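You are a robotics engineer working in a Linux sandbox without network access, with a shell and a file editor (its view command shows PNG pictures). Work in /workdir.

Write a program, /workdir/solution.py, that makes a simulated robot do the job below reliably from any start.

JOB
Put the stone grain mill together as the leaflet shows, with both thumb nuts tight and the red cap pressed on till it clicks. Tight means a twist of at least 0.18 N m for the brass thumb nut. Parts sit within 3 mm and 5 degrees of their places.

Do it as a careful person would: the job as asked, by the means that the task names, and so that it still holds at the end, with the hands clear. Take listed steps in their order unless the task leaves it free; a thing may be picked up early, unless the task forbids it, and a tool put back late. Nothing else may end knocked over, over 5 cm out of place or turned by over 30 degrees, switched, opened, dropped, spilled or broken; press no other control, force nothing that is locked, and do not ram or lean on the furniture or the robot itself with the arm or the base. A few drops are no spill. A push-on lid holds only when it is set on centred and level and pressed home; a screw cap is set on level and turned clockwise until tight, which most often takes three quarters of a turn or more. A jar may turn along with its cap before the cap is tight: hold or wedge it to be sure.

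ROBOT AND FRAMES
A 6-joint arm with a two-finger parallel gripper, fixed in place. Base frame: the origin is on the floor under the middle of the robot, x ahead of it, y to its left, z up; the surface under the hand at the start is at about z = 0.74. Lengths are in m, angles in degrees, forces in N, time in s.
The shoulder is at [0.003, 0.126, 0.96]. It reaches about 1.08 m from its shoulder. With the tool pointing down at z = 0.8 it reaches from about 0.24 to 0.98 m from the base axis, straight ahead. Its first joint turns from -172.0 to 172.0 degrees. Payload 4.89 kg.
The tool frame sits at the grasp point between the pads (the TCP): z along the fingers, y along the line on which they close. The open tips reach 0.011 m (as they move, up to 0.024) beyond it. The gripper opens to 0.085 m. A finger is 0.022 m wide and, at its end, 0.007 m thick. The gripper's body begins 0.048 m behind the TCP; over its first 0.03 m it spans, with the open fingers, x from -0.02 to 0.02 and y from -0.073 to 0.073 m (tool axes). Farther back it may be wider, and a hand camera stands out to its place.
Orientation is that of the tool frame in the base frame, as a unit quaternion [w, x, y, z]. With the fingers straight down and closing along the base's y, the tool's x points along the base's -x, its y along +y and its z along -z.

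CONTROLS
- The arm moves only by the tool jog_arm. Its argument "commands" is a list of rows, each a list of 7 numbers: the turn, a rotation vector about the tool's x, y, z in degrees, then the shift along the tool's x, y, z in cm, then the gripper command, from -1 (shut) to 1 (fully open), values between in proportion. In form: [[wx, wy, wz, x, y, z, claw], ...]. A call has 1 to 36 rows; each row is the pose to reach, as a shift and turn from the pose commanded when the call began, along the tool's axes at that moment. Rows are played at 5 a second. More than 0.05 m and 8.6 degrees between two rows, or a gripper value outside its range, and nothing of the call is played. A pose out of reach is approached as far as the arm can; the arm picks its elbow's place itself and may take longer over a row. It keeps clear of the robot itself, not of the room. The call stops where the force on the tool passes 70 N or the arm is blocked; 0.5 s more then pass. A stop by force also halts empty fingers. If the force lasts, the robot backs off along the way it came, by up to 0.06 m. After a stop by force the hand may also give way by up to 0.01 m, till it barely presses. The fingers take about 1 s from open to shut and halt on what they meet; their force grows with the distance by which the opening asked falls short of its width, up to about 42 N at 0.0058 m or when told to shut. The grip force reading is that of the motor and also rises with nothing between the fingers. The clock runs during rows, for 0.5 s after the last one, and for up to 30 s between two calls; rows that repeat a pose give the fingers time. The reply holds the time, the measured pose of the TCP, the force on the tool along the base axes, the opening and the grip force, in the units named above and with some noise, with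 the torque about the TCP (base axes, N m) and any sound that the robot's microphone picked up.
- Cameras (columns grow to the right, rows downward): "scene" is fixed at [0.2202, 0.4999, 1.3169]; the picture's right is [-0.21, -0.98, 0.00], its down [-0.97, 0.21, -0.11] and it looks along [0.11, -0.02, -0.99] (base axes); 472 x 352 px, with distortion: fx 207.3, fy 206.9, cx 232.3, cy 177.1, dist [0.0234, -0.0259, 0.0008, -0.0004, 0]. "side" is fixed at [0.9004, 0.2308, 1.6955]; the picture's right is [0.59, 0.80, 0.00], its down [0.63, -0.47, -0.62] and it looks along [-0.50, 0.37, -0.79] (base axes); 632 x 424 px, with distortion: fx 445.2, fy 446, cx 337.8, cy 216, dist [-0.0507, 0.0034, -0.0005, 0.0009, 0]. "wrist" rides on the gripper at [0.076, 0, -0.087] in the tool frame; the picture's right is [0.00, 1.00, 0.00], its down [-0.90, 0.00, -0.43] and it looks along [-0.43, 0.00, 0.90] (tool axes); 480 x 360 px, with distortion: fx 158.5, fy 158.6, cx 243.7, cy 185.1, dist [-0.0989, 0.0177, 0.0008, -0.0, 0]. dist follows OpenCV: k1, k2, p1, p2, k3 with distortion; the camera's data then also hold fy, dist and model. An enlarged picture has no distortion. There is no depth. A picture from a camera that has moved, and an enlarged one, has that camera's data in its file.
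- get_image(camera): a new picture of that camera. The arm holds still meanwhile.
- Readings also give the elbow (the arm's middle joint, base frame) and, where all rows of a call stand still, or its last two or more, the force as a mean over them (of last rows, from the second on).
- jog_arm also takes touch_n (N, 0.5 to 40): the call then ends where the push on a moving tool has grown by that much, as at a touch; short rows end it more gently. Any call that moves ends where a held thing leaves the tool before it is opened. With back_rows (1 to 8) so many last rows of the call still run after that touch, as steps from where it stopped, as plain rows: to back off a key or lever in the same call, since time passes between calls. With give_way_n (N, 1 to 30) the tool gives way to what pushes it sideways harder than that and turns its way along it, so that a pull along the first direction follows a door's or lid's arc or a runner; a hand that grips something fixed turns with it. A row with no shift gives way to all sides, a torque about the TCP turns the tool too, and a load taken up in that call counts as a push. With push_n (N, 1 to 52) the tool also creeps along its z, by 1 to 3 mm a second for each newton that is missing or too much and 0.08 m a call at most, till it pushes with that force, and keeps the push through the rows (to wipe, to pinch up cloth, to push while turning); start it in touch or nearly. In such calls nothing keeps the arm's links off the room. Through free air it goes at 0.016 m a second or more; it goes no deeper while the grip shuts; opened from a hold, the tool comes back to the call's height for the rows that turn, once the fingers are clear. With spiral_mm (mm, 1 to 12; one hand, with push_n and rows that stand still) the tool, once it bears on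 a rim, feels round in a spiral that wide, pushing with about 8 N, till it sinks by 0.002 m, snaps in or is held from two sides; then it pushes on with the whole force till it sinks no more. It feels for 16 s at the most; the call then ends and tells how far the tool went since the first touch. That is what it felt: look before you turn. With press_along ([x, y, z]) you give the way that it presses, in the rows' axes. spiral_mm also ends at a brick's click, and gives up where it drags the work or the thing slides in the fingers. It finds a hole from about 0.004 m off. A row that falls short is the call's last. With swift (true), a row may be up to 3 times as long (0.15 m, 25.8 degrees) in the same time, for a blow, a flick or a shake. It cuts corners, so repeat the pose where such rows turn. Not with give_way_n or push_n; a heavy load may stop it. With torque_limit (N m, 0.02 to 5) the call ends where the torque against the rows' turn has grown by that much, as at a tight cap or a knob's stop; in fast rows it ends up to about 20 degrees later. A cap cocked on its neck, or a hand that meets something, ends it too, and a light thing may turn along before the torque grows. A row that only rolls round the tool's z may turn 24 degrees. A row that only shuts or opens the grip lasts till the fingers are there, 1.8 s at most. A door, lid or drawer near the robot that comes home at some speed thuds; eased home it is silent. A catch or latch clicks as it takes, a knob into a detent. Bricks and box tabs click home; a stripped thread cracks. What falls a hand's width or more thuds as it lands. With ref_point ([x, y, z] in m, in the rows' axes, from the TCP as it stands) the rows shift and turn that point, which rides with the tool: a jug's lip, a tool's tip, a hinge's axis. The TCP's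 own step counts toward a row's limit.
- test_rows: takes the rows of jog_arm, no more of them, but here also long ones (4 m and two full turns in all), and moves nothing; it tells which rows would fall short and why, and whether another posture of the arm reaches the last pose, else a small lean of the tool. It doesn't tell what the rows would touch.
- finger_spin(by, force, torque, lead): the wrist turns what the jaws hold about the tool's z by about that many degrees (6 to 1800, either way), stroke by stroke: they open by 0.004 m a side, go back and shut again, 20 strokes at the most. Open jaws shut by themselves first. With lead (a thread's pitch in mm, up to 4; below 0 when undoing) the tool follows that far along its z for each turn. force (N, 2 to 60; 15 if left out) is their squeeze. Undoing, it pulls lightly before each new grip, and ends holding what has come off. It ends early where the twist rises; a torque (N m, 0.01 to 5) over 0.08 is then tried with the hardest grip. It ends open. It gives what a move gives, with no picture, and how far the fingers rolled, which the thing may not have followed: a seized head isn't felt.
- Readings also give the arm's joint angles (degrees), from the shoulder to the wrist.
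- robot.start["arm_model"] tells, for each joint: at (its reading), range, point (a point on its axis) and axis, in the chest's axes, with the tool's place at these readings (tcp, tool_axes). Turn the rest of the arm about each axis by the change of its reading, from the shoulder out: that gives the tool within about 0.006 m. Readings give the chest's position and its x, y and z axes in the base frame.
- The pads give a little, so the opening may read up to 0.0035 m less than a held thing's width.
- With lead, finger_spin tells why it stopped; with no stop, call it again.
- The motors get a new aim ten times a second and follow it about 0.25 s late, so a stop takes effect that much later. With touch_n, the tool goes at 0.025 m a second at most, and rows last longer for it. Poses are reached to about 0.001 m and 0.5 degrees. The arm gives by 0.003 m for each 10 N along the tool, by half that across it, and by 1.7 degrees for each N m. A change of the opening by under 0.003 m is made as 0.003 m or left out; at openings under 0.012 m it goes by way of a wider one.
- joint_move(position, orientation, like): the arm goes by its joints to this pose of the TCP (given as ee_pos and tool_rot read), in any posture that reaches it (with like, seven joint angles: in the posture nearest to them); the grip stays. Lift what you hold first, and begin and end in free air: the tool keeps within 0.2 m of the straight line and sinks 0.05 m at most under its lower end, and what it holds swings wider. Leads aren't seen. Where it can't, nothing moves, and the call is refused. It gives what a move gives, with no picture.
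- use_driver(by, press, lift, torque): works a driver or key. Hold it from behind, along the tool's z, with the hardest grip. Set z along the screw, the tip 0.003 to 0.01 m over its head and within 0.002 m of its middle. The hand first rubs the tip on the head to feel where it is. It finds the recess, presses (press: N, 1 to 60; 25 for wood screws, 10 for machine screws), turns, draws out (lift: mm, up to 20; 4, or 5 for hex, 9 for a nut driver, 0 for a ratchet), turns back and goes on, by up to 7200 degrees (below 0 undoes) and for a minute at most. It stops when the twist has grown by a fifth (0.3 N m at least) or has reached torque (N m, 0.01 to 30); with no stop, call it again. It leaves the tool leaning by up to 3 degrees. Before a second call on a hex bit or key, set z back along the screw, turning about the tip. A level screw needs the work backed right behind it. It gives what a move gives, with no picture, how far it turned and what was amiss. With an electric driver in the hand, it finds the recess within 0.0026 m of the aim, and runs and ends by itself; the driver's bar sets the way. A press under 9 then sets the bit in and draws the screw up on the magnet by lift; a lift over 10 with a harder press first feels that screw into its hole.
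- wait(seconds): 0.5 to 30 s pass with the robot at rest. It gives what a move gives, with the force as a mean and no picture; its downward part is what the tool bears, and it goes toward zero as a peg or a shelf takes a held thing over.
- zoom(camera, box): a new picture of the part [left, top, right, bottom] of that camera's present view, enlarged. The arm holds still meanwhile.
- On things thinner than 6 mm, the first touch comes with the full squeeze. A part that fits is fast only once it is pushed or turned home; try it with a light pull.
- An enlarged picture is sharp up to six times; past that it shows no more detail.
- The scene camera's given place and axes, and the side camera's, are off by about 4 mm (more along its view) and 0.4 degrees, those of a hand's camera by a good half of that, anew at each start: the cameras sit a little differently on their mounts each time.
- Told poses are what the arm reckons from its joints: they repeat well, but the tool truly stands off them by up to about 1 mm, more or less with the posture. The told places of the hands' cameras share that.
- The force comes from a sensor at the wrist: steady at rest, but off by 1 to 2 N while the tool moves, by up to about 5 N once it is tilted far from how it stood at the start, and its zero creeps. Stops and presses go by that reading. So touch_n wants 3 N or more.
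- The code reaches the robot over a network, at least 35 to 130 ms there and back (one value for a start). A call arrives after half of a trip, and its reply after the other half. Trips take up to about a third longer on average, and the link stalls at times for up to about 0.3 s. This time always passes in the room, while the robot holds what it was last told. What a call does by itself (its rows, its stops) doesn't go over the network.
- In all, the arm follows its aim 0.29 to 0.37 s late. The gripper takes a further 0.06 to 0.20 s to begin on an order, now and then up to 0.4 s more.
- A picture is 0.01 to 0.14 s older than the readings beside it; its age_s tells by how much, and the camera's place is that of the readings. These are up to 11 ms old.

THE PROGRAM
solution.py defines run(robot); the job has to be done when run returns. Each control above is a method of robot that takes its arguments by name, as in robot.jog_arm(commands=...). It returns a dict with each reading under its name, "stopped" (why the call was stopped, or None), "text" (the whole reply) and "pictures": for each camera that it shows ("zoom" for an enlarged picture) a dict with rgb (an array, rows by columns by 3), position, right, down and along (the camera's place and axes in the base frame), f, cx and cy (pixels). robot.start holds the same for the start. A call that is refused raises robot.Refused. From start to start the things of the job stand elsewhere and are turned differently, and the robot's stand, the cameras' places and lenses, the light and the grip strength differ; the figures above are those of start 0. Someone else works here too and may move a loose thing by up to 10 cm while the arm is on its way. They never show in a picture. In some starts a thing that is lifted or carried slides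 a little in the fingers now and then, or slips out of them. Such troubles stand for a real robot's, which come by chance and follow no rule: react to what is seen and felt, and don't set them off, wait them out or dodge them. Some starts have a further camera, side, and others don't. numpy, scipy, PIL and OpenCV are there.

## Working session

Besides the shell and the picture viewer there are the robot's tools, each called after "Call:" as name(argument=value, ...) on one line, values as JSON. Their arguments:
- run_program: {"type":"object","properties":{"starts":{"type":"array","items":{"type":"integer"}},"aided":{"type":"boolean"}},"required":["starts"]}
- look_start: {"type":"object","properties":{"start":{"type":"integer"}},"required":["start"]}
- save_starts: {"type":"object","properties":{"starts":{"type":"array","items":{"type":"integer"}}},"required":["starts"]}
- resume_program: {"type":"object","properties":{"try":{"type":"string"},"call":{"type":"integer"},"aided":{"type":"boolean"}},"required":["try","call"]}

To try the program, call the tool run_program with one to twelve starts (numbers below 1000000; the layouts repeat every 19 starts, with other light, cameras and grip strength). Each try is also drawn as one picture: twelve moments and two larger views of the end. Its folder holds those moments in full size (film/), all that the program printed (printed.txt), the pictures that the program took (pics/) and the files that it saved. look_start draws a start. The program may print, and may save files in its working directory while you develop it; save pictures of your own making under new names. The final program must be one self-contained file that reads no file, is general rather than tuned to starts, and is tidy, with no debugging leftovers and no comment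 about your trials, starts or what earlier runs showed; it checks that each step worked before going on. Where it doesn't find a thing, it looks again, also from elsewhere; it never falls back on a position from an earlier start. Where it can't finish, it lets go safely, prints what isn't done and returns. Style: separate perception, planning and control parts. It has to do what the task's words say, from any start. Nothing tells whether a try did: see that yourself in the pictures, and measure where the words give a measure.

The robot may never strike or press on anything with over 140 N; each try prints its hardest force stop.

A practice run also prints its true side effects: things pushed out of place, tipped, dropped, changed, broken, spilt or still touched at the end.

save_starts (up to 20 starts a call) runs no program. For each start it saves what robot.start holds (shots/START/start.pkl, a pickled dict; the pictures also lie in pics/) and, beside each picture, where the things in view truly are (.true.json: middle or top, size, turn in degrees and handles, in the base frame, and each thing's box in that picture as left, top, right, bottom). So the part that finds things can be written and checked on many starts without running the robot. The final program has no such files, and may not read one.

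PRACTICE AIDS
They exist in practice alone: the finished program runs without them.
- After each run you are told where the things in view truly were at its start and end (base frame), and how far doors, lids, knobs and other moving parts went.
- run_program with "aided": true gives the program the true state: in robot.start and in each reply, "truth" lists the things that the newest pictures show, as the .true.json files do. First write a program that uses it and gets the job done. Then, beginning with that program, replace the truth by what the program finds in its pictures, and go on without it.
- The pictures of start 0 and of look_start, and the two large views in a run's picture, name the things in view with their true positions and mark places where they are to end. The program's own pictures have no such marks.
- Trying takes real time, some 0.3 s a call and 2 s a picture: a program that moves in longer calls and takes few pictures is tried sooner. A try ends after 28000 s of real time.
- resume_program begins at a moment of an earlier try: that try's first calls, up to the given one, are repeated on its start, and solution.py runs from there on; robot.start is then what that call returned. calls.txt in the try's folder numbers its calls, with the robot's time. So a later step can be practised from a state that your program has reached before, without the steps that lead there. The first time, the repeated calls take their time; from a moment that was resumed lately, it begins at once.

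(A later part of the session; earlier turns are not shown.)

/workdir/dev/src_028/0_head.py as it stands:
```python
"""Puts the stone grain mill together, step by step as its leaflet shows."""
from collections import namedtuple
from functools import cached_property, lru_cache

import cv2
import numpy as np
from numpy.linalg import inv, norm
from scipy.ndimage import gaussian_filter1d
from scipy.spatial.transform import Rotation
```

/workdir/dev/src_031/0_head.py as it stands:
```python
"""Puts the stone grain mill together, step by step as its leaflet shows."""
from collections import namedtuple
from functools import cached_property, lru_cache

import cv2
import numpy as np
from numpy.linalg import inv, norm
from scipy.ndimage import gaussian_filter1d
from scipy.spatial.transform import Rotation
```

View /workdir/m1.png

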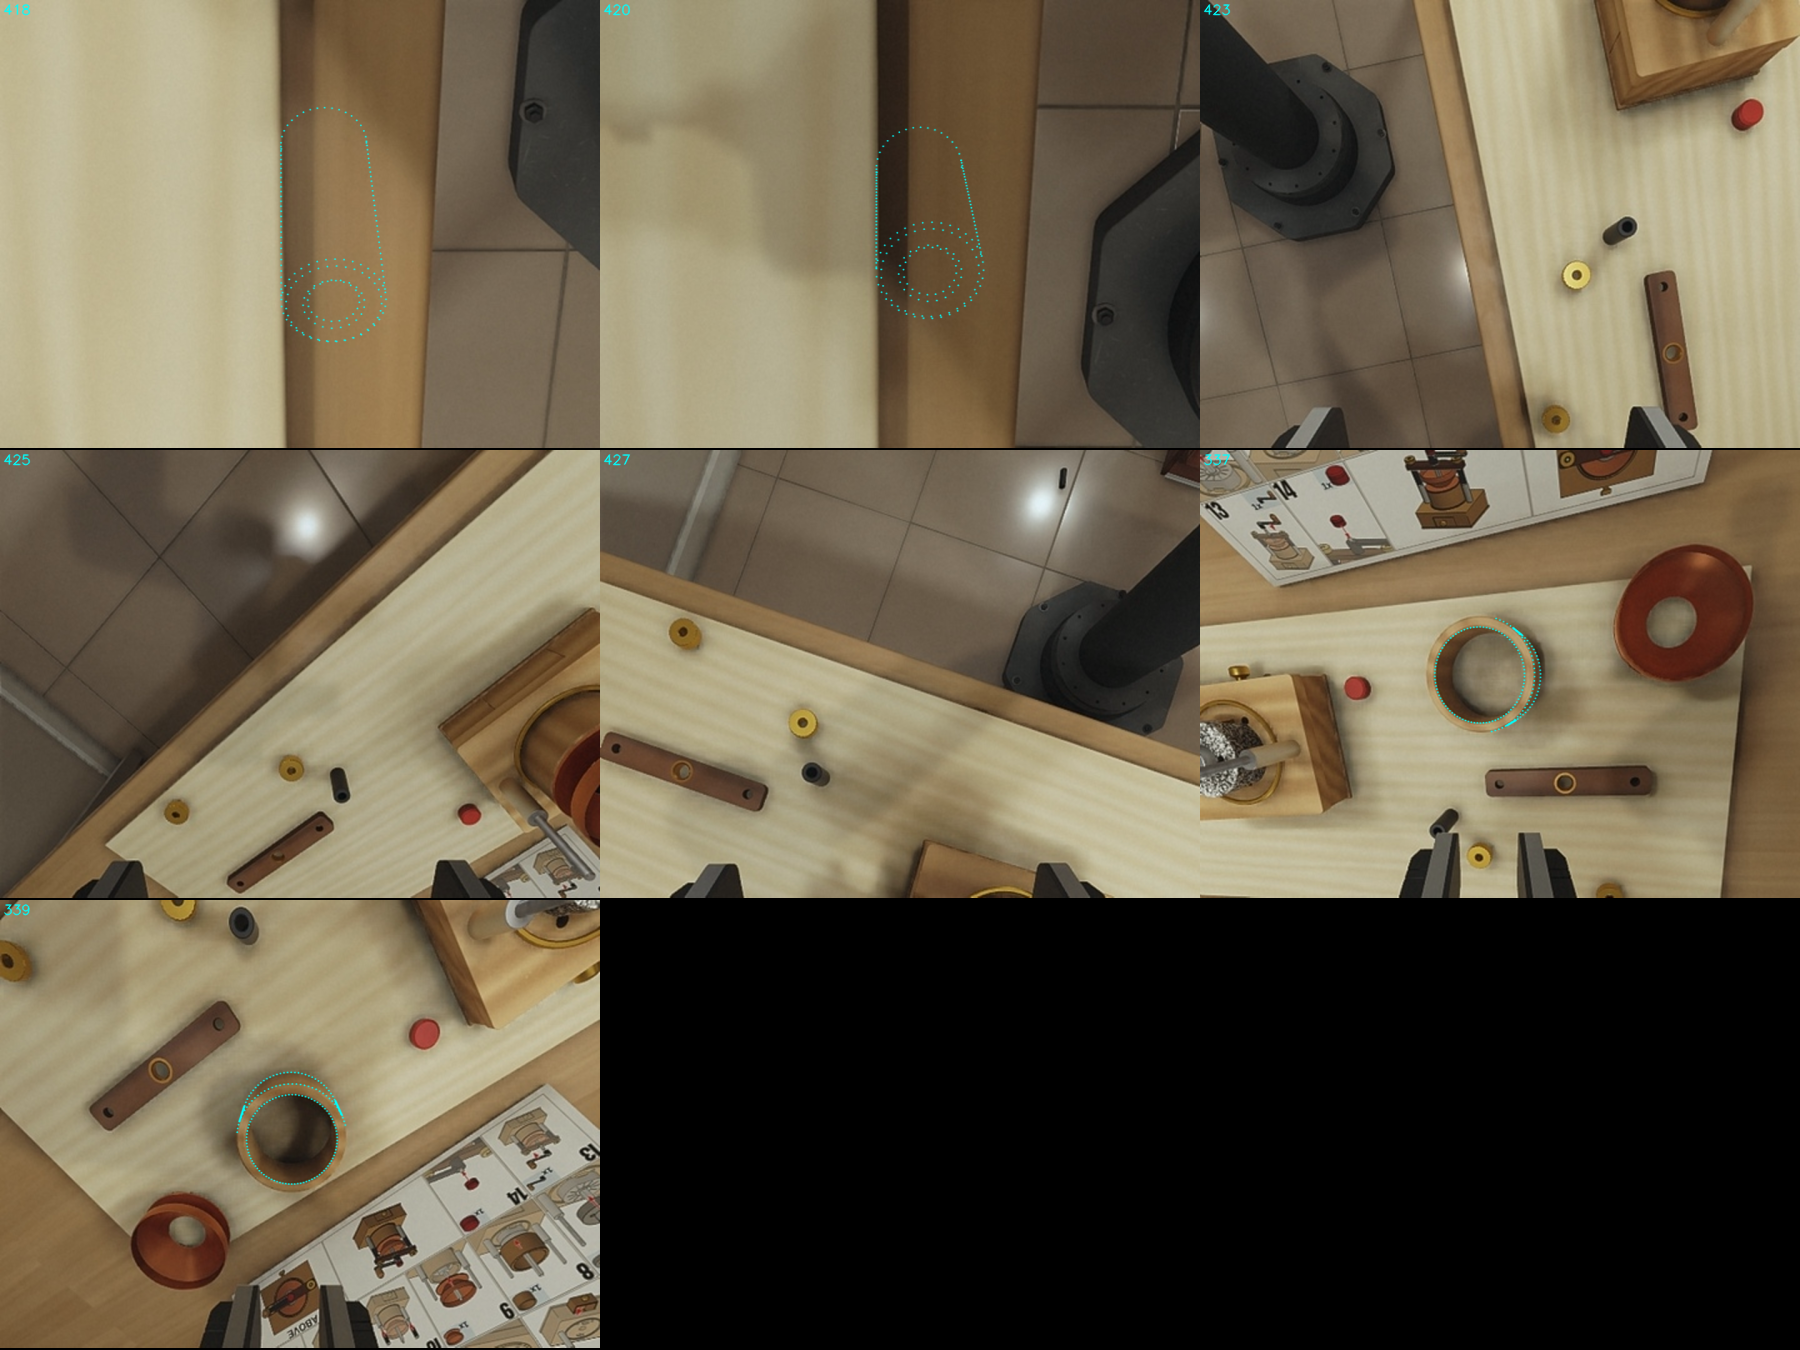

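```bash
cd /workdir; ls; wc -l src/*.py; cat src/0_head.py src/a_geometry.py src/b_shapes.py
```

```text
all_truth.txt
dev
m1.png
m2.png
m3.png
pics
runs
shots
solution.py
src
start0
    10 src/0_head.py
   202 src/a_geometry.py
   210 src/b_shapes.py
   221 src/c_vision.py
   158 src/d_search.py
   336 src/e_scene.py
   114 src/f_kinematics.py
   503 src/g_planner.py
   109 src/h_arm.py
   282 src/i_worker.py
   217 src/j_job.py
  2362 total
"""Puts the stone grain mill together, step by step as its leaflet shows."""
from collections import defaultdict, namedtuple
from functools import cached_property, lru_cache

import cv2
import numpy as np
from numpy.linalg import inv, norm
from scipy.ndimage import gaussian_filter1d
from scipy.spatial.transform import Rotation

# ======================================================================================
# Geometry: poses and simple solids
# ======================================================================================

MM = 1e-3
DEGREE = np.pi / 180
UP = np.array([0.0, 0.0, 1.0])
SAME = np.eye(4)


def shift(x=0.0, y=0.0, z=0.0):
    pose = np.eye(4)
    pose[:3, 3] = x, y, z
    return pose


def nudge(step):
    """The pose given by three shifts (m) and a rotation vector (rad)."""
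    pose = shift(*step[:3])
    pose[:3, :3] = cv2.Rodrigues(np.array(step[3:], float))[0]
    return pose


def turn(axis, degrees):
    return nudge(np.eye(6)[3 + "xyz".index(axis)] * degrees * DEGREE)


def about(point, change):
    """A change of pose, made about the given point instead of the origin."""
    return shift(*point) @ change @ shift(*np.negative(point))


def step_between(first, second):
    """Shift (m) and rotation vector (rad) that lead from one pose to another, in the axes of the first."""
    change = inv(first) @ second
    return np.r_[change[:3, 3], Rotation.from_matrix(change[:3, :3]).as_rotvec()]


def straight(first, last, gap, degrees=7.0):
    """Poses on the straight way from one pose to another, without the first."""
    step = step_between(first, last)
    count = int(max(norm(step[:3]) / gap, norm(step[3:]) / (degrees * DEGREE))) + 1
    return [first @ nudge(step * (index + 1) / count) for index in range(count)]


def carry(pose, points):
    """Points, given in the frame of a pose (or of a stack of poses), in the frame outside it."""
    offset = pose[:3, 3] if pose.ndim == 2 else pose[:, None, :3, 3]
    return points @ np.swapaxes(pose[..., :3, :3], -1, -2) + offset


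def components(pose, points):
    """Like carry, but as separate arrays of x, y and z."""
    return (pose[:3, :3] @ points.reshape(-1, 3).T + pose[:3, 3:]).reshape(3, *points.shape[:-1])


def unit(vectors):
    return vectors / np.maximum(norm(vectors, axis=-1, keepdims=True), 1e-12)


def heading(pose):
    return np.arctan2(pose[1, 0], pose[0, 0]) / DEGREE


def angle_between(first, second):
    return np.arccos(np.clip(unit(first) @ unit(second), -1, 1)) / DEGREE


def spaced(first, last, gap):
    """Evenly spread values from first to last, no further apart than the gap."""
    return np.linspace(first, last, int(np.ceil(norm(np.subtract(last, first)) / gap - 1e-9)) + 1)


def grid(*axes):
    return np.stack(np.meshgrid(*axes), -1).reshape(-1, len(axes))


def within_slab(starts, rays, low, high):
    """From where to where (0 to 1) each ray lies between two bounds."""
    rays = np.where(np.abs(rays) < 1e-9, 1e-9, rays)
    first, second = (low - starts) / rays, (high - starts) / rays
    return np.maximum(np.minimum(first, second), 0), np.minimum(np.maximum(first, second), 1)


class Block:
    """A box, given by its spans along x, y and z in mm."""

    def __init__(self, x, y, z, at=SAME, paint=None):
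        spans = np.array([x, y, z], float) * MM
        self.at, self.paint = at @ shift(*spans.mean(axis=1)), paint
        self.back = inv(self.at)
        self.half = np.ptp(spans, axis=1) / 2

    def distance(self, points):
        over = np.abs(components(self.back, points)) - self.half[:, None]
        return norm(np.maximum(over, 0), axis=0) + np.minimum(over.max(axis=0), 0)

    def crosses(self, starts, ends, slack):
        """Which segments go deeper into the box than the slack."""
        starts, ends = carry(self.back, starts), carry(self.back, ends)
        enter, leave = within_slab(starts, ends - starts, slack - self.half, self.half - slack)
        return np.maximum.reduce(list(enter.T)) < np.minimum.reduce(list(leave.T))

    def skin(self, gap):
        points = grid(*[spaced(-half, half, gap) for half in self.half])
        return carry(self.at, points[(np.abs(points) > self.half - 1e-9).any(axis=1)])


class Round:
    """A rod, tube or funnel along z, in mm; a radius is one value or a pair for the lower and upper end."""

    def __init__(self, z, outer, inner=0.0, at=SAME, paint=None):
        self.z = np.array(z, float) * MM
        self.outer = np.broadcast_to(outer, 2) * MM
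        self.inner = np.broadcast_to(inner, 2) * MM
        self.at, self.back, self.paint = at, inv(at), paint
        self.flare = np.diff(self.outer)[0] / np.diff(self.z)[0]

    def distance(self, points):
        x, y, height = components(self.back, points)
        radius = np.sqrt(x * x + y * y)
        across = radius - np.interp(height, self.z, self.outer)
        if self.inner.any():
            across = np.maximum(across, np.interp(height, self.z, self.inner) - radius)
        across /= np.hypot(1, self.flare)
        along = np.maximum(self.z[0] - height, height - self.z[1])
        return norm(np.maximum([across, along], 0), axis=0) + np.minimum(np.maximum(across, along), 0)

    def crosses(self, starts, ends, slack):
        """Which segments go deeper into the wall than the slack."""
        starts = carry(self.back, starts)
        rays = carry(self.back, ends) - starts
        enter, leave = within_slab(starts[:, 2], rays[:, 2], self.z[0] + slack, self.z[1] - slack)

        def beyond(share, radii):
            x, y, z = (starts + share[:, None] * rays).T
            return np.hypot(x, y) - np.interp(z, self.z, radii)

        speed = np.hypot(rays[:, 0], rays[:, 1]) + 1e-9
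        nearest = -np.sum(starts[:, :2] * rays[:, :2], axis=1) / speed ** 2
        slope = np.clip(self.flare * rays[:, 2] / speed, -0.999999, 0.999999)
        deepest = nearest + beyond(nearest, (0, 0)) * slope / np.sqrt(1 - slope ** 2) / speed
        hits = (enter < leave) & (beyond(np.clip(deepest, enter, leave), self.outer) < -slack)
        if self.inner.any():
            hits &= np.maximum(beyond(enter, self.inner), beyond(leave, self.inner)) > slack
        return hits

    def skin(self, gap):
        corners = np.c_[np.r_[self.inner[0], self.outer, self.inner[::-1]], self.z[[0, 0, 1, 1, 0]]]
        sides = zip(corners, corners[1:] if self.inner.any() else corners[1:4])
        rings = []
        for radius, height in np.vstack([spaced(first, last, gap)[:-1] for first, last in sides]):
            angles = spaced(0, 2 * np.pi, min(gap / (radius + 1e-9), np.pi / 4))[:-1]
            rings.append(np.c_[radius * np.cos(angles), radius * np.sin(angles), np.full(len(angles), height)])
        return carry(self.at, np.vstack(rings))


def strut(first, last, width, thick):
    """A block between two points (mm) that lie in the y-z plane or, with the same y, in the x-z plane."""
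    along = np.subtract(last, first, dtype=float)
    across = np.array([1.0, 0, 0] if along[1] else [0, 1.0, 0])
    at = shift(*np.multiply(first, MM))
    at[:3, :3] = np.c_[across, np.cross(unit(along), across), unit(along)]
    return Block((-width / 2, width / 2), (-thick / 2, thick / 2), (0, norm(along)), at)


class Body:
    """Solids that move as one."""

    def __init__(self, solids):
        self.solids = solids
        corners = np.vstack([solid.skin(1.0) for solid in solids])
        self.low, self.high = corners.min(axis=0), corners.max(axis=0)
        self.middle = (self.low + self.high) / 2
        self.radius = norm(corners - self.middle, axis=1).max()

    @lru_cache(maxsize=200)
    def skin(self, gap):
        points = np.vstack([solid.skin(gap) for solid in self.solids])
        return points[self.distance(points) > -0.5 * MM]

    def distance(self, points, matters=0.03, pose=SAME):
        """Distance to the body at a pose, negative inside; beyond `matters` only a lower bound."""
        local = components(inv(pose), points).reshape(3, -1)
        result = norm(np.maximum(np.maximum(self.low[:, None] - local, local - self.high[:, None]), 0), axis=0)
        near = result < matters
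        if near.any():
            close = local[:, near].T
            result[near] = np.min([solid.distance(close) for solid in self.solids], axis=0)
        return result.reshape(points.shape[:-1])

    def hides(self, points, eye):
        """Which of the points the body hides from the eye."""
        rays = unit(eye - points)
        near = norm(np.cross(self.middle - points, rays), axis=1) < self.radius
        hidden = np.zeros(len(points), bool)
        if near.any():
            starts, ends = points[near] + 1.2 * MM * rays[near], eye - 25 * MM * rays[near]
            hidden[near] = np.any([solid.crosses(starts, ends, 0.2 * MM) for solid in self.solids], axis=0)
        return hidden


# ======================================================================================
# Shapes, in mm: the hand, the workplace, and the mill's parts as they stand when fitted
# ======================================================================================

OPEN = 85 * MM
PAD_HALF_WIDTH = 11 * MM
CAMERA_IN_HAND = np.array([76, 0, -87]) * MM
LENS = shift(*CAMERA_IN_HAND) @ turn("y", -25.5)


def tip_reach(width):
    """How far the fingertips reach beyond the TCP at an opening; they swing on links."""
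    return np.sqrt((57.5 * MM) ** 2 - (width / 2 - 5.7 * MM) ** 2) - 33 * MM


@lru_cache(maxsize=60)
def _hand(width):
    gap, tip = width / 2, tip_reach(width * MM) / MM
    solids = []
    for side in (1, -1):
        joint, knuckle = (0, side * (gap + 25.5), tip - 51), (0, side * (55 + width / 7.5), -66)
        solids += [Block((-11, 11), (side * gap, side * (gap + 7.5)), (tip - 37.5, tip)),
                   Block((-8, 8), (side * gap, side * (gap + 14)), (tip - 37.5, tip - 7)),
                   strut((0, side * (gap + 8), tip - 33), joint, 17, 13),
                   strut((0, side * (gap + 7.5), tip - 40), (0, side * 13, -80), 39, 12),
                   strut(joint, knuckle, 27, 14), strut(knuckle, (0, side * 30, -84), 27, 16)]
    return Body(solids + [Block((-20, 20), (-40, 40), (-100, -55)), Round((-100, -78), (38, 26)),
                          Round((-200, -100), 40), Block((-46, -20), (-15, 15), (-125, -80)),
                          strut((37, 0, -122), (72, 0, -104), 14, 12), Block((-13, 13), (-13, 13), (-26, -1), LENS)])


def hand_body(width):
    """The gripper and its camera in the tool frame, at an opening."""
    return _hand(int(np.clip(round(width / MM), 0, 85)))


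def circle(radius, z, x=0.0, y=0.0, arc=(0, 360), at=SAME):
    """Points and tangents along a round edge."""
    count = int(np.clip((arc[1] - arc[0]) * DEGREE * radius / 1.5, 20, 90))
    angles = np.linspace(*arc, count, endpoint=False) * DEGREE
    cos, sin, zero = np.cos(angles), np.sin(angles), np.zeros(count)
    points = carry(at, np.c_[x + radius * cos, y + radius * sin, z + zero] * MM)
    return points, np.c_[-sin, cos, zero] @ at[:3, :3].T


def line(first, last, at=SAME):
    """Points and tangents along a straight edge."""
    first, last = carry(at, np.array([first, last]) * MM)
    count = int(np.clip(norm(last - first) / (1.5 * MM), 6, 30))
    shares = (np.arange(count)[:, None] + 1) / (count + 1)
    return first + shares * (last - first), np.tile(unit(last - first), (count, 1))


def rectangle(x, y, z, corner=0.0, at=SAME):
    """The four straight edges of a rectangle, short of its rounded corners."""
    return ([line((x[0] + corner, side, z), (x[1] - corner, side, z), at) for side in y] +
            [line((side, y[0] + corner, z), (side, y[1] - corner, z), at) for side in x])


def square(half, z):
    return rectangle((-half, half), (-half, half), z)


def lying(height, roll=90):
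    """The rest of a part that is rolled over, its origin that high above the ground."""
    return shift(z=height * MM) @ turn("x", roll)


class Model:
    """A shape: its solids, the edges that show in pictures, and the round solids whose flanks show.

    It looks the same after a turn by `period` degrees about its z (0: after any turn) and, if it is `reversible`,
    upside down. `rests` are the poses in which it may stand or lie; the edges of its `underside` show only from below.
    """

    def __init__(self, name, solids, edges, flanks=(), period=360, rests=(SAME,), underside=(), reversible=False):
        self.name, self.body, self.edges, self.underside = name, Body(solids), edges, underside
        self.flanks, self.period, self.rests = [solids[index] for index in flanks], period, rests
        self.height, self.reversible = self.body.high[2], reversible
        self.flip = about(self.body.middle, turn("x", 180))

    @cached_property
    def dabs(self):
        """(paint, points) pairs that cover the painted solids."""
        return [(solid.paint, solid.skin(self.body.radius / 9)) for solid in self.body.solids if solid.paint]

    def edges_from(self, eye):
        """All edge points and tangents as they lie for an eye at the given place."""
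        edges = [*self.edges, *(self.underside if eye[2] < 0 else ())]
        for solid in self.flanks:
            x, y, z = carry(solid.back, eye)
            cosine = (solid.outer[0] + solid.flare * (z - solid.z[0])) / (np.hypot(x, y) + 1e-9)
            for side in (-1, 1) if abs(cosine) < 0.7 else ():
                angle = np.arctan2(y, x) + side * np.arccos(cosine)
                ends = np.c_[solid.outer * np.cos(angle), solid.outer * np.sin(angle), solid.z]
                edges.append(line(*ends / MM, solid.at))
        return np.vstack([edge[0] for edge in edges]), np.vstack([edge[1] for edge in edges])

    def turned(self, pose, step=10):
        """All poses in which the shape lies just as in the given one."""
        return [pose @ way_up @ turn("z", angle) for way_up in ((SAME, self.flip) if self.reversible else (SAME,))
                for angle in range(0, 360, self.period or step)]


def turned_part(name, z, outer, inner, bevel, paint, neck=0):
    """A tube with bevelled ends, which may stand on a narrower neck."""
    foot, top = z
    solids = [Round((foot, top - bevel), outer, inner, paint=paint),
              Round((top - bevel, top), (outer, outer - bevel), (inner, inner + bevel), paint=paint)]
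    edges = [circle(outer - bevel, top), circle(outer, top - bevel), circle(inner + bevel, top),
             circle(inner, top - bevel), circle(outer, foot + bevel)]
    underside, rests = [circle(outer - bevel, foot), circle(inner + bevel, 0)], [SAME, lying(outer)]
    if neck:
        solids.append(Round((0, foot), neck, inner, paint=paint))
        edges.append(circle(neck, bevel))
        underside += [circle(neck - bevel, 0), circle(neck, foot)]
        rests.append(lying(top, 180))
    return Model(name, solids, edges, range(0, len(solids), 2), 0, rests, underside, reversible=not neck)


TABLE_HEIGHT = 0.74
POSTS = (68, -68)
PLATE, SHOULDER, POST_TOP = 61, 121, 198
KNOB_AXIS = shift(z=18.5 * MM) @ turn("x", 90)
CRANK_KNOB = shift(89 * MM)
SHEET = turn("x", 60)

BOARD = Model("board", [Block((-419, 419), (-169, 169), (-12, -2), paint="board")],
              rectangle((-419, 419), (-169, 169), 0), period=180)
LEAFLET = Model("leaflet",
                [Block((-210, 210), (0, 297), (-4, 0), SHEET, "paper"), Block((-210, 210), (0, 195), (-4, 0))],
                rectangle((-210, 210), (0, 297), 0, at=SHEET))
# The table top, and the space beside and behind the board that is left to other things.
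TABLE = Model("table", [Block((-900, 900), (-200, 460), (-60, -13)), Block((-900, 900), (450, 500), (0, 900)),
                        Block((-900, -500), (-200, 460), (-11, 110)), Block((520, 900), (-200, 460), (-11, 70)),
                        Block((-900, -280), (240, 460), (-11, 110))], [])
CORRIDOR = Model("way of the flour catcher", [Block((-65, 65), (-200, -70), (0, 100))], [])
HOLDER = Model("holder", [Block((-27, 163), (-28, 28), (0, 20), paint="beech")],
               [*rectangle((-27, 163), (-28, 28), 20, 3), circle(7.8, 20), circle(12, 20, 56.2)])
STAND = Model(
    "stand",
    [*[Round(z, radius, at=shift(x * MM)) for x in POSTS
       for z, radius in (((PLATE, SHOULDER), 8.9), ((SHOULDER, POST_TOP - 1), 4))],
     Block((-85, 85), (-70, 70), (46, PLATE), paint="beech"), Block((-85, 85), (-70, 70), (0, 6.4)),
     Block((-83, -35.1), (-68.2, 68.2), (0, 46)), Block((35.1, 83), (-68.2, 68.2), (0, 46)),
     Block((-36, 36), (19, 68.2), (0, 46)), Round((PLATE, PLATE + 3.5), 53.9, 50.3),
     Block((-10, 10), (30.5, 36), (PLATE, PLATE + 4)), Block((-10, 10), (-36, -30.5), (PLATE, PLATE + 4))],
    [*rectangle((-85, 85), (-70, 70), PLATE, 6), circle(10.3, PLATE), circle(53.9, PLATE), circle(50.3, PLATE),
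     circle(3.9, PLATE, 22, -31.55), circle(3.9, PLATE, -22, -31.55),
     *[circle(radius, z, x) for x in POSTS for radius, z in ((8.9, SHOULDER), (3, POST_TOP))],
     *[line((x, -68.2, 6.4), (x, -68.2, 46)) for x in (35.1, -35.1)],
     *[line((-35, -70, z), (35, -70, z)) for z in (6.4, 46)]],
    flanks=range(4))
DRAWER = Model(
    "flour catcher",
    [Round((53.6, 62), 9.2, at=KNOB_AXIS, paint="brass"), Round((43, 53.6), 5, at=KNOB_AXIS),
     Block((-33.7, 33.7), (-43.2, 43.2), (0, 3), paint="beech"),
     *[Block((side * 30.3, side * 33.7), (-43.2, 43.2), (0, 36)) for side in (1, -1)],
     *[Block((-33.7, 33.7), (side * 39.8, side * 43.2), (0, 36)) for side in (1, -1)]],
    [*rectangle((-33.7, 33.7), (-43.2, 43.2), 36, 3), *rectangle((-30.3, 30.3), (-39.8, 39.8), 36, 1),
     *rectangle((-33.7, 33.7), (-43.2, 43.2), 0, 3), circle(9.2, 53.6, at=KNOB_AXIS), circle(9.2, 61.4, at=KNOB_AXIS)],
    flanks=(0, 1))
BUSH = turned_part("bronze bush", (14, 26), 14, 7.2, 1, "bronze", neck=9.9)
BED = Model(
    "bed stone",
    [Round((0, 20), 29.8, 14.6, paint="stone"), *[Round((0, 20), 5.8, at=turn("z", angle) @ shift(30 * MM))
                                                  for side in (0, 180) for angle in range(side - 48, side + 49, 12)]],
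    [circle(14.6, 20), *[edge for z in (0, 20) for side in (1, -1) for edge in
                         (circle(35.8, z, arc=(side * 90 + 36, side * 90 + 144)),
                          line((-19, side * 29.8, z), (19, side * 29.8, z)))]],
    period=180)
SPINDLE = Model(
    "spindle",
    [Round((159, 167), 3.5), Round((0, 26), 7), Block((-4.9, 4.9), (-4.9, 4.9), (26, 159), paint="mirror")],
    [circle(2.7, 168), circle(3.5, 167.2), *square(4, 159), *square(4.9, 158), *square(4.9, 27.6),
     circle(6, 27), circle(7, 26), circle(7, 1),
     *[line((x, y, z), (x, y, z + 64)) for x in (4.85, -4.85) for y in (4.85, -4.85) for z in (29, 93)]],
    flanks=(0, 1), period=90, rests=(SAME, lying(7, 91), lying(7, 70), lying(5.5, 50), lying(62, 110)))
RING = turned_part("white ring", (0, 9), 12.5, 7.5, 0.85, "white")
RUNNER = Model("runner stone", [Round((0, 18), 35.8, 5.2, paint="stone"), Round((18, 32.3), 14.4, 5.2, paint="steel")],
               [circle(35.8, 18), circle(35.8, 0), circle(14.4, 32.3), *square(5.15, 32.3),
                circle(3.8, 18, 19.4), circle(3.8, 18, -19.4)], flanks=(0, 1), period=180)
CASING = Model("casing", [Round((0, 58), 49, 40.5, paint="beech")],
               [circle(48.9, 56.4), circle(40.3, 56.6), circle(48.9, 1.5)],
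               flanks=(0,), period=0, rests=(SAME, lying(49)), underside=[circle(40.3, 1.4)], reversible=True)
HOPPER = Model("hopper",
               [Round((35, 52.3), 49, 48, paint="copper"), Round((9, 35), (22, 49), (21, 48), paint="copper"),
                Round((6, 8.5), 48.9, 21), Round((0, 6), 40, 38)],
               [circle(49.05, 51.8), circle(48.3, 36.3), circle(49.05, 31.6), circle(49.1, 9), circle(20.7, 7)],
               flanks=(0,), period=0, rests=(SAME, lying(49)))
SLEEVE = turned_part("sleeve", (0, 50), 8.9, 4.4, 0.8, "black")
BRIDGE = Model("bridge bar", [Block((-83, 83), (-14, 14), (0, 12), paint="walnut")],
               [*rectangle((-83, 83), (-14, 14), 11.5, 4), *rectangle((-83, 83), (-14, 14), 0.5, 4),
                *[circle(4.75, 11.6, x) for x in POSTS], circle(8.5, 11.6)], period=180)
NUT = turned_part("thumb nut", (4, 15), 13.8, 4.2, 0.85, "brass", neck=10)
CRANK = Model(
    "crank",
    [Round((0, 28), 11.4, 5.2, paint="black"), Round((27, 34), (7, 12.6), at=CRANK_KNOB),
     Round((34, 62), 12.6, at=CRANK_KNOB, paint="beech"), Round((62, 69.5), (12.6, 7), at=CRANK_KNOB, paint="beech"),
     Block((9, 99.4), (-7.85, 7.85), (21.2, 26.9), paint="black")],
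    [circle(11.4, 0), circle(11.4, 27.8, arc=(40, 320)), *square(5.2, 27.8), *square(5.2, 0),
     circle(7, 69.4, 89), circle(12.6, 62, 89),
     *[line((13, y, z), (97, y, z)) for y in (7.85, -7.85) for z in (21.2, 26.9)],
     *[line((99.4, -6, z), (99.4, 6, z)) for z in (21.2, 26.9)]],
    flanks=range(4), rests=(SAME, lying(11.1, 87.4), lying(11.1, -87.4)))
CAP = Model("red cap", [Round((0, 13), 12, paint="red"), Round((13, 15.1), (12, 10), paint="red")],
            [circle(12, 13), circle(10, 15.1), circle(12, 0.8)], flanks=(0,), period=0,
            rests=(SAME, lying(12), lying(15, 180)), underside=[circle(11.2, 0), circle(3.8, 0)])
```

```bash
cd /workdir; cat src/e_scene.py
```

```text
# ======================================================================================
# Perception: what stands where
# ======================================================================================

class Thing:
    """Something in the room. Its pose is kept relative to what bears it: the room (None), the stand or the arm.

    A missing thing keeps the pose in which it was last known. One that has tumbled may lie anyhow.
    """

    def __init__(self, model, pose=None):
        self.model, self.local, self.bearer, self.missing, self.tumbled = model, pose, None, pose is None, False

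    @property
    def pose(self):
        return self.local if self.bearer is None else self.bearer.pose @ self.local

    @property
    def middle(self):
        return carry(self.pose, self.model.body.middle)

    @property
    def skin(self):
        return carry(self.pose, self.model.body.skin(6 * MM))

    def put(self, pose, bearer=None):
        self.local, self.bearer, self.missing = pose if bearer is None else inv(bearer.pose) @ pose, bearer, False

    def lose(self):
        self.put(self.pose)
        self.missing, self.tumbled = True, self.model is not STAND


def solids_of(things):
    return [(thing.model.body, thing.pose) for thing in things]


class Find(namedtuple("Find", "model pose edges paint shown")):
    """A fitted pose, how well the pictures bear out its edges and its paints, and what share of it they show."""

    @property
    def sure(self):
        return self.edges > 0.5 and self.paint > 0.25 and self.shown > (0.1 if self.model is STAND else 0.2)

    @property
    def score(self):
        return np.nan_to_num(self.edges) + 0.3 * self.paint


def best_of(finds):
    return max(finds, key=lambda find: find.score)


def level_pivot(model, pose):
    """The frame in the middle of a model that has the room's axes."""
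    return inv(pose) @ shift(*carry(pose, model.body.middle))


def examine(model, pose, views, spreads, reach=0.0, pivot=None, others=()):
    """Fit a model with the first of the spreads, or with a later, looser one that does clearly better."""
    pivot = level_pivot(model, pose) if pivot is None else pivot
    best, support = None, np.nan
    for spread in spreads:
        fitted, edges = fit(model, pose, views, spread, reach, pivot, others)
        if best is None or edges > support + 0.025:
            best, support = fitted, edges
    shown = max(len(Sighting(view, model, best, others)) for view in views) / sum(len(edge[0]) for edge in model.edges)
    return Find(model, best, support, paint_support(model, best, views, others), shown)


def improve(find, views, spread, changes, pivot=None, others=()):
    """Fit anew after each of some changes to a find's pose, for as long as one of them does clearly better."""
    for _ in range(3):
        frame = level_pivot(find.model, find.pose) if pivot is None else pivot
        best = best_of([examine(find.model, find.pose @ frame @ change @ inv(frame), views, [spread], 3 * MM, pivot,
                                others) for change in changes])
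        if best.score < find.score + 0.02 or best.shown < 0.6 * find.shown:
            break
        find = best
    return find


class Grip:
    """Keeps track of how a part sits between the pads, where it may slide and swing."""

    FREE, CLOSE = leeway(2, 0.7, 4, 1, 5, 1), leeway(0.7, 0.7, 0.3, 0.4, 0.5, 0.7)
    SLIDES = [*[shift(z=z * MM) for z in (3, 7, 12)], *[turn("y", angle) for angle in (5, -5, 12, -12, 20, -20)]]

    def __init__(self, thing, tool, width):
        self.thing, self.seen, self.edges = thing, None, 0.0
        self.pinch = shift(z=tip_reach(width) - 5 * MM) @ turn("y", np.arcsin(-tool[2, 0]) / DEGREE)

    @property
    def sights(self):
        """The (point, radius) balls that have to be pictured."""
        if self.thing.model is SPINDLE:
            return [(carry(self.thing.pose, z * MM * UP), 30 * MM) for z in (14, 155)]
        return [(self.thing.middle, self.thing.model.body.radius + 10 * MM)]

    def update(self, views, others):
        """Correct the part's pose; whether it has slid since the last look. If it isn't seen, it has tumbled."""
        thing, pivot = self.thing, inv(self.thing.local) @ self.pinch
        tool, slid = thing.bearer.pose, False
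        find = free = examine(thing.model, thing.pose, views, [self.FREE], 6 * MM, pivot, others)
        if self.seen is not None:
            find = examine(thing.model, tool @ self.seen, views, [self.CLOSE], 0.0, pivot, others)
        if not find.edges > max(0.45, self.edges - 0.06, free.edges - 0.08):
            free = improve(free, views, self.FREE, self.SLIDES, pivot, others)
            find = find if find.edges > free.edges - 0.08 else free
        thing.tumbled = not find.edges > 0.38
        if thing.tumbled:
            return True
        if self.seen is not None:
            sightings = [Sighting(view, thing.model, find.pose) for view in views]
            slid = any(len(seen) and seen.apart(find.pose, tool @ self.seen) > 0.9 * MM for seen in sightings)
        if slid:
            thing.local = inv(tool) @ find.pose @ inv(self.seen) @ thing.local
        self.seen, self.edges = inv(tool) @ find.pose, find.edges
        thing.put(fit(thing.model, thing.pose, views, self.CLOSE, 2 * MM, pivot, others)[0], thing.bearer)
        return slid


class Scene:
    """The things of the job, as last seen."""

    RESTING = leeway(4, 4, 0.8, 0.3, 0.3, 5), leeway(4, 4, 4, 4, 4, 5)
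    TWISTS = [turn("z", 4), turn("z", -4)]
    TILTS = [*[turn(axis, angle) for axis in "xy" for angle in (12, -12)], shift(z=6 * MM), shift(z=-6 * MM), *TWISTS]
    # Turns by which a part may be mistaken from afar.
    LOOKALIKES = {SPINDLE: (22, 45, 67), RUNNER: range(15, 180, 15)}
    # Heights above the board, in mm, at which a fallen part is looked for: anywhere, and on the mill.
    LOW_LIFTS, HIGH_LIFTS = (0, -12, 10, 20, 32), (62, 72, 82, 101, 120, 132, 146, 166, 184)

    def __init__(self):
        self.camera = Camera()
        self.fixtures = self.board, self.table, self.leaflet = Thing(BOARD), Thing(TABLE), Thing(LEAFLET)
        self.board.local = shift(z=TABLE_HEIGHT + 11 * MM)
        self.stand, self.holder = Thing(STAND), Thing(HOLDER)
        self.parts = [Thing(model) for model in (DRAWER, BUSH, BED, SPINDLE, RING, RUNNER, CASING, HOPPER,
                                                 SLEEVE, SLEEVE, BRIDGE, NUT, NUT, CRANK, CAP)]
        self.drawer = self.parts[0]
        # For each model, the places at which it was taken to be and couldn't be had.
        self.doubts = defaultdict(list)

    @property
    def ground(self):
        return self.board.pose[2, 3]

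    @property
    def loose(self):
        """The things that stand by themselves, found or not."""
        return [thing for thing in (self.stand, self.holder, *self.parts) if thing.bearer is None]

    @property
    def missing(self):
        return [thing for thing in self.loose if thing.missing]

    @property
    def mill(self):
        return [self.stand, *[part for part in self.parts if part.bearer is self.stand]]

    def fitted(self, model):
        return next(thing for thing in self.mill if thing.model is model)

    def standing(self, *without):
        """Everything with a known place that isn't in the hand."""
        return [thing for thing in (*self.fixtures, self.stand, self.holder, *self.parts)
                if thing.bearer in (None, self.stand) and not (thing.bearer or thing).missing and thing not in without]

    def hiding(self, *without):
        return solids_of(self.standing(self.board, self.table, *without))

    def find_board(self, views, base):
        """Look for the board all round the robot's base. Its y is made to point away from the robot."""
        mosaic = Mosaic(views, base[:2] - 1.1, base[:2] + 1.1, self.ground, cell=6 * MM)
        find = best_of([examine(BOARD, pose, views, [leeway(10, 10, 3, 0, 0, 3)], 10 * MM)
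                        for pose in mosaic.likely_poses(BOARD, 0, 4)])
        if find.edges > 0.45 and find.paint > 0.3:
            self._set_board(max(BOARD.turned(find.pose), key=lambda pose: pose[:3, 1] @ (pose[:3, 3] - base)))

    def _set_board(self, pose):
        self.board.put(pose)
        self.table.put(pose)

    def refit_board(self, views, z_spread):
        """Correct the board's pose, and take its colour as the measure for all others."""
        self._set_board(fit(BOARD, self.board.pose, views, leeway(8, 8, z_spread, 0, 0, 2), 10 * MM)[0])
        points = carry(self.board.pose, grid(spaced(-0.4, 0.4, 0.02), spaced(-0.15, 0.15, 0.02), [0]))
        colours = [view.sample(view.pixels(points))[view.shows(points)] for view in views]
        self.camera.board_colour = np.median(np.vstack(colours), axis=0)

    def find_leaflet(self, views):
        behind, yaw = carry(self.board.pose, np.array([0, 0.3, -7 * MM])), heading(self.board.pose)
        mosaic = Mosaic(views, behind[:2] - 0.7, behind[:2] + 0.7, behind[2], cell=5 * MM)
        spread, shifts = leeway(12, 12, 2, 0, 0, 5), [shift(x * MM) for x in (-60, -45, -30, -15, 15, 30, 45, 60)]
        find = best_of([examine(LEAFLET, pose, views, [spread], 15 * MM)
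                        for pose in mosaic.likely_poses(LEAFLET, 0, 12, (yaw - 40, yaw + 40))])
        find = improve(find, views, spread, [*shifts, shift(y=12 * MM), shift(y=-12 * MM), *self.TWISTS], SAME)
        if find.edges > 0.6:
            self.leaflet.put(find.pose)

    def calibrate(self, views):
        """Find the camera's true place, the stand's front and the board's height from views all round the stand."""
        for reach in (8 * MM, 0.0):
            pose, _ = fit(STAND, self.stand.pose, views, leeway(6, 6, 6, 0.1, 0.1, 2), reach, camera=self.camera)
            find = best_of([examine(STAND, pose @ turn("z", yaw), views, [leeway(2, 2, 2, 0.1, 0.1, 1)])
                            for yaw in (0, 180)])
            self.stand.put(find.pose)
        if find.sure:
            self._set_board(shift(z=find.pose[2, 3] - self.ground) @ self.board.pose)
        self.stand.missing = not find.sure

    def search(self, views, things, near=None):
        """Look for missing things near a point, or all over the board."""
        corners = carry(self.board.pose, grid([-0.5, 0.5], [-0.22, 0.3], [0])) if near is None else [near]
        margin = 0.0 if near is None else 0.22
        patches = [(np.min(corners, axis=0) - margin, np.max(corners, axis=0) + margin, self.LOW_LIFTS)]
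        if not self.stand.missing and any(thing.tumbled for thing in things):
            patches.append((self.stand.middle - 0.12, self.stand.middle + 0.12, self.HIGH_LIFTS))
        mosaics = [(Mosaic(views, low[:2], high[:2], self.ground), lifts) for low, high, lifts in patches]
        kinds = {thing.model: thing for thing in sorted(things, key=lambda thing: thing.tumbled)}
        finds = [find for thing in kinds.values() for find in self._finds(thing, self._guesses(thing, mosaics), views)]
        for find in sorted(map(self._discounted, finds), key=lambda find: -find.score):
            wanted = [thing for thing in things if thing.missing and thing.model is find.model]
            if wanted and find.sure and self._is_possible(find):
                wanted[0].put(find.pose)

    def doubt(self, thing):
        """Count a thing as missing, and hold its place against it. A part that misleads twice may have tumbled."""
        self.doubts[thing.model].append(thing.middle)
        thing.missing = True
        thing.tumbled |= thing in self.parts and len(self.doubts[thing.model]) > 1

    def _discounted(self, find):
        middle = carry(find.pose, find.model.body.middle)
        count = sum(norm(place - middle) < 15 * MM for place in self.doubts[find.model])
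        return find._replace(edges=find.edges - 0.1 * count)

    def _guesses(self, thing, mosaics):
        """Poses in which a missing thing may be: where the mosaics suggest it, and where it was or has fallen."""
        model, poses = thing.model, []
        rests = range(len(model.rests)) if thing.tumbled or model is CRANK else [0]
        if model is SPINDLE and not self.holder.missing:
            poses += [self.holder.pose @ shift(z=4 * MM) @ turn("z", yaw) for yaw in (0, *self.LOOKALIKES[SPINDLE])]
        if thing.tumbled:
            poses += [pose for mosaic, lifts in mosaics for lift in lifts for rest in rests
                      for pose in mosaic.likely_poses(model, rest, 2 if lift else 5, lift=lift * MM)]
        elif not poses:
            poses += [pose for rest in rests for pose in mosaics[0][0].likely_poses(model, rest, 5)]
        if thing.local is None:
            return poses
        if model is STAND:
            poses = [pose @ turn("z", 180 * (pose[:3, 0] @ thing.pose[:3, 0] < 0)) for pose in poses]
        heights = spaced(0, 0.23, 6 * MM) + self.ground - thing.pose[2, 3] if thing.tumbled else [0]
        return poses + [shift(z=height) @ thing.pose for height in heights]

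    def _finds(self, thing, poses, views):
        def hiding(pose):
            borne = [(part.model.body, pose @ part.local) for part in self.parts if part.bearer is thing]
            return borne + self.hiding(self.holder)

        finds = [examine(thing.model, pose, views, self.RESTING, 4 * MM, others=hiding(pose)) for pose in poses]
        if thing.tumbled:
            likely = sorted((find for find in finds if find.shown > 0.2 and self._is_possible(find, 8 * MM)),
                            key=lambda find: -find.score)[:4]
            finds += [improve(find, views, self.RESTING[1], self.TILTS, others=hiding(None)) for find in likely]
        return finds

    def _is_possible(self, find, slack=0.0):
        """Whether a find rests on something and is clear of what is known; the mill and the holder may take a part."""
        points, borne = carry(find.pose, find.model.body.skin(5 * MM)), False
        for thing in self.standing():
            gaps = thing.model.body.distance(points, 0.02, thing.pose) + slack
            borne |= gaps.min() < 9 * MM + 2 * slack
            nests = thing in self.mill and thing.model is not find.model
            sunk = np.mean(gaps < (-5 * MM if thing in self.fixtures else -2 * MM * nests)) > 0.03
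            twin = norm(thing.middle - points.mean(axis=0)) < 8 * MM and not nests
            if (sunk or twin) and not (thing is self.holder and find.model in (SPINDLE, CRANK)):
                return False
        return borne

    def confirm(self, thing, views):
        """Correct the pose of a loose thing from close views; it counts as missing if they don't show it there."""
        model, others = thing.model, self.hiding(thing, self.holder)
        turns = [about(model.body.middle, turn("z", yaw)) for yaw in self.LOOKALIKES.get(model, ())]
        turns += [model.flip] if thing.tumbled and model in (BUSH, NUT, CAP) else []
        find = examine(model, thing.pose, views, self.RESTING, 6 * MM, others=others)
        if thing.tumbled or not find.edges > 0.56:
            find = improve(find, views, self.RESTING[1], self.TILTS if thing.tumbled else self.TWISTS, others=others)
        find = best_of([find, *[examine(model, find.pose @ change, views, self.RESTING, others=others)
                                for change in turns]])
        if find.edges > 0.5 and find.paint > 0.1 and find.shown > 0.12:
            thing.put(find.pose)
        else:
            self.doubt(thing)
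        return not thing.missing

    def review(self, view, around):
        """Whether a view bears out the loose things near a point; any that it should show and doesn't is missing."""
        near = [thing for thing in self.loose
                if not thing.missing and norm((thing.middle - around)[:2]) < 0.22 and thing is not self.holder]
        for thing in near:
            find = examine(thing.model, thing.pose, [view], [leeway(2, 2, 1, 0.3, 0.3, 2)], 3 * MM,
                           others=self.hiding(thing, self.holder))
            thing.missing = find.shown > (0.15 if thing is self.stand else 0.4) and find.score < 0.42
        return not any(thing.missing for thing in near)

    def confirm_stand(self, wide, close):
        """Correct the stand's pose from a wide view and close ones; it counts as missing if they don't show it."""
        stand, spread = self.stand, leeway(3, 3, 0.5, 0.05, 0.05, 2)
        level, others = shift(*stand.pose[:2, 3], self.ground) @ turn("z", heading(stand.pose)), self.hiding(stand)
        find = examine(STAND, level, [wide, *close], [spread], others=others)
        if not find.edges > 0.56:
            rough = examine(STAND, level, [wide], [leeway(6, 6, 0.5, 0.05, 0.05, 4)], 12 * MM, others=others)
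            find = best_of([find, examine(STAND, rough.pose, [wide, *close], [spread], others=others)])
            find = improve(find, [wide, *close], spread, self.TWISTS, others=others)
        stand.missing = not find.edges > 0.4
        if not stand.missing:
            stand.put(find.pose)
        return not stand.missing

    def refine_guide(self, part, views):
        """Correct the pose of a fitted part within the play that it has."""
        spread = leeway(0.6, 0.6, 0.5, 0.3, 0.3, 4) if part.model is SPINDLE else leeway(0.7, 0.7, 0.5, 0.1, 0.1, 0)
        find = examine(part.model, part.pose, views, [spread], 4 * MM, SAME, self.hiding(part))
        if find.edges > 0.4:
            part.put(find.pose, self.stand)

    def find_fitted(self, part, views, way):
        """The best fit for a part on the mill, which is tried as it was left and shifted along its way in."""
        spread = leeway(0.4, 2, 0.1, 0.05, 0.05, 0.2) if part is self.drawer else leeway(1.5, 1.5, 2, 1, 1, 2)
        others, shifts = self.hiding(part), [shift(*offset * MM * way) for offset in (4, -4, 10, -10)]
        find = examine(part.model, part.pose, views, [spread], 3 * MM, SAME, others)
        return improve(find, views, spread, shifts, SAME, others)
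```

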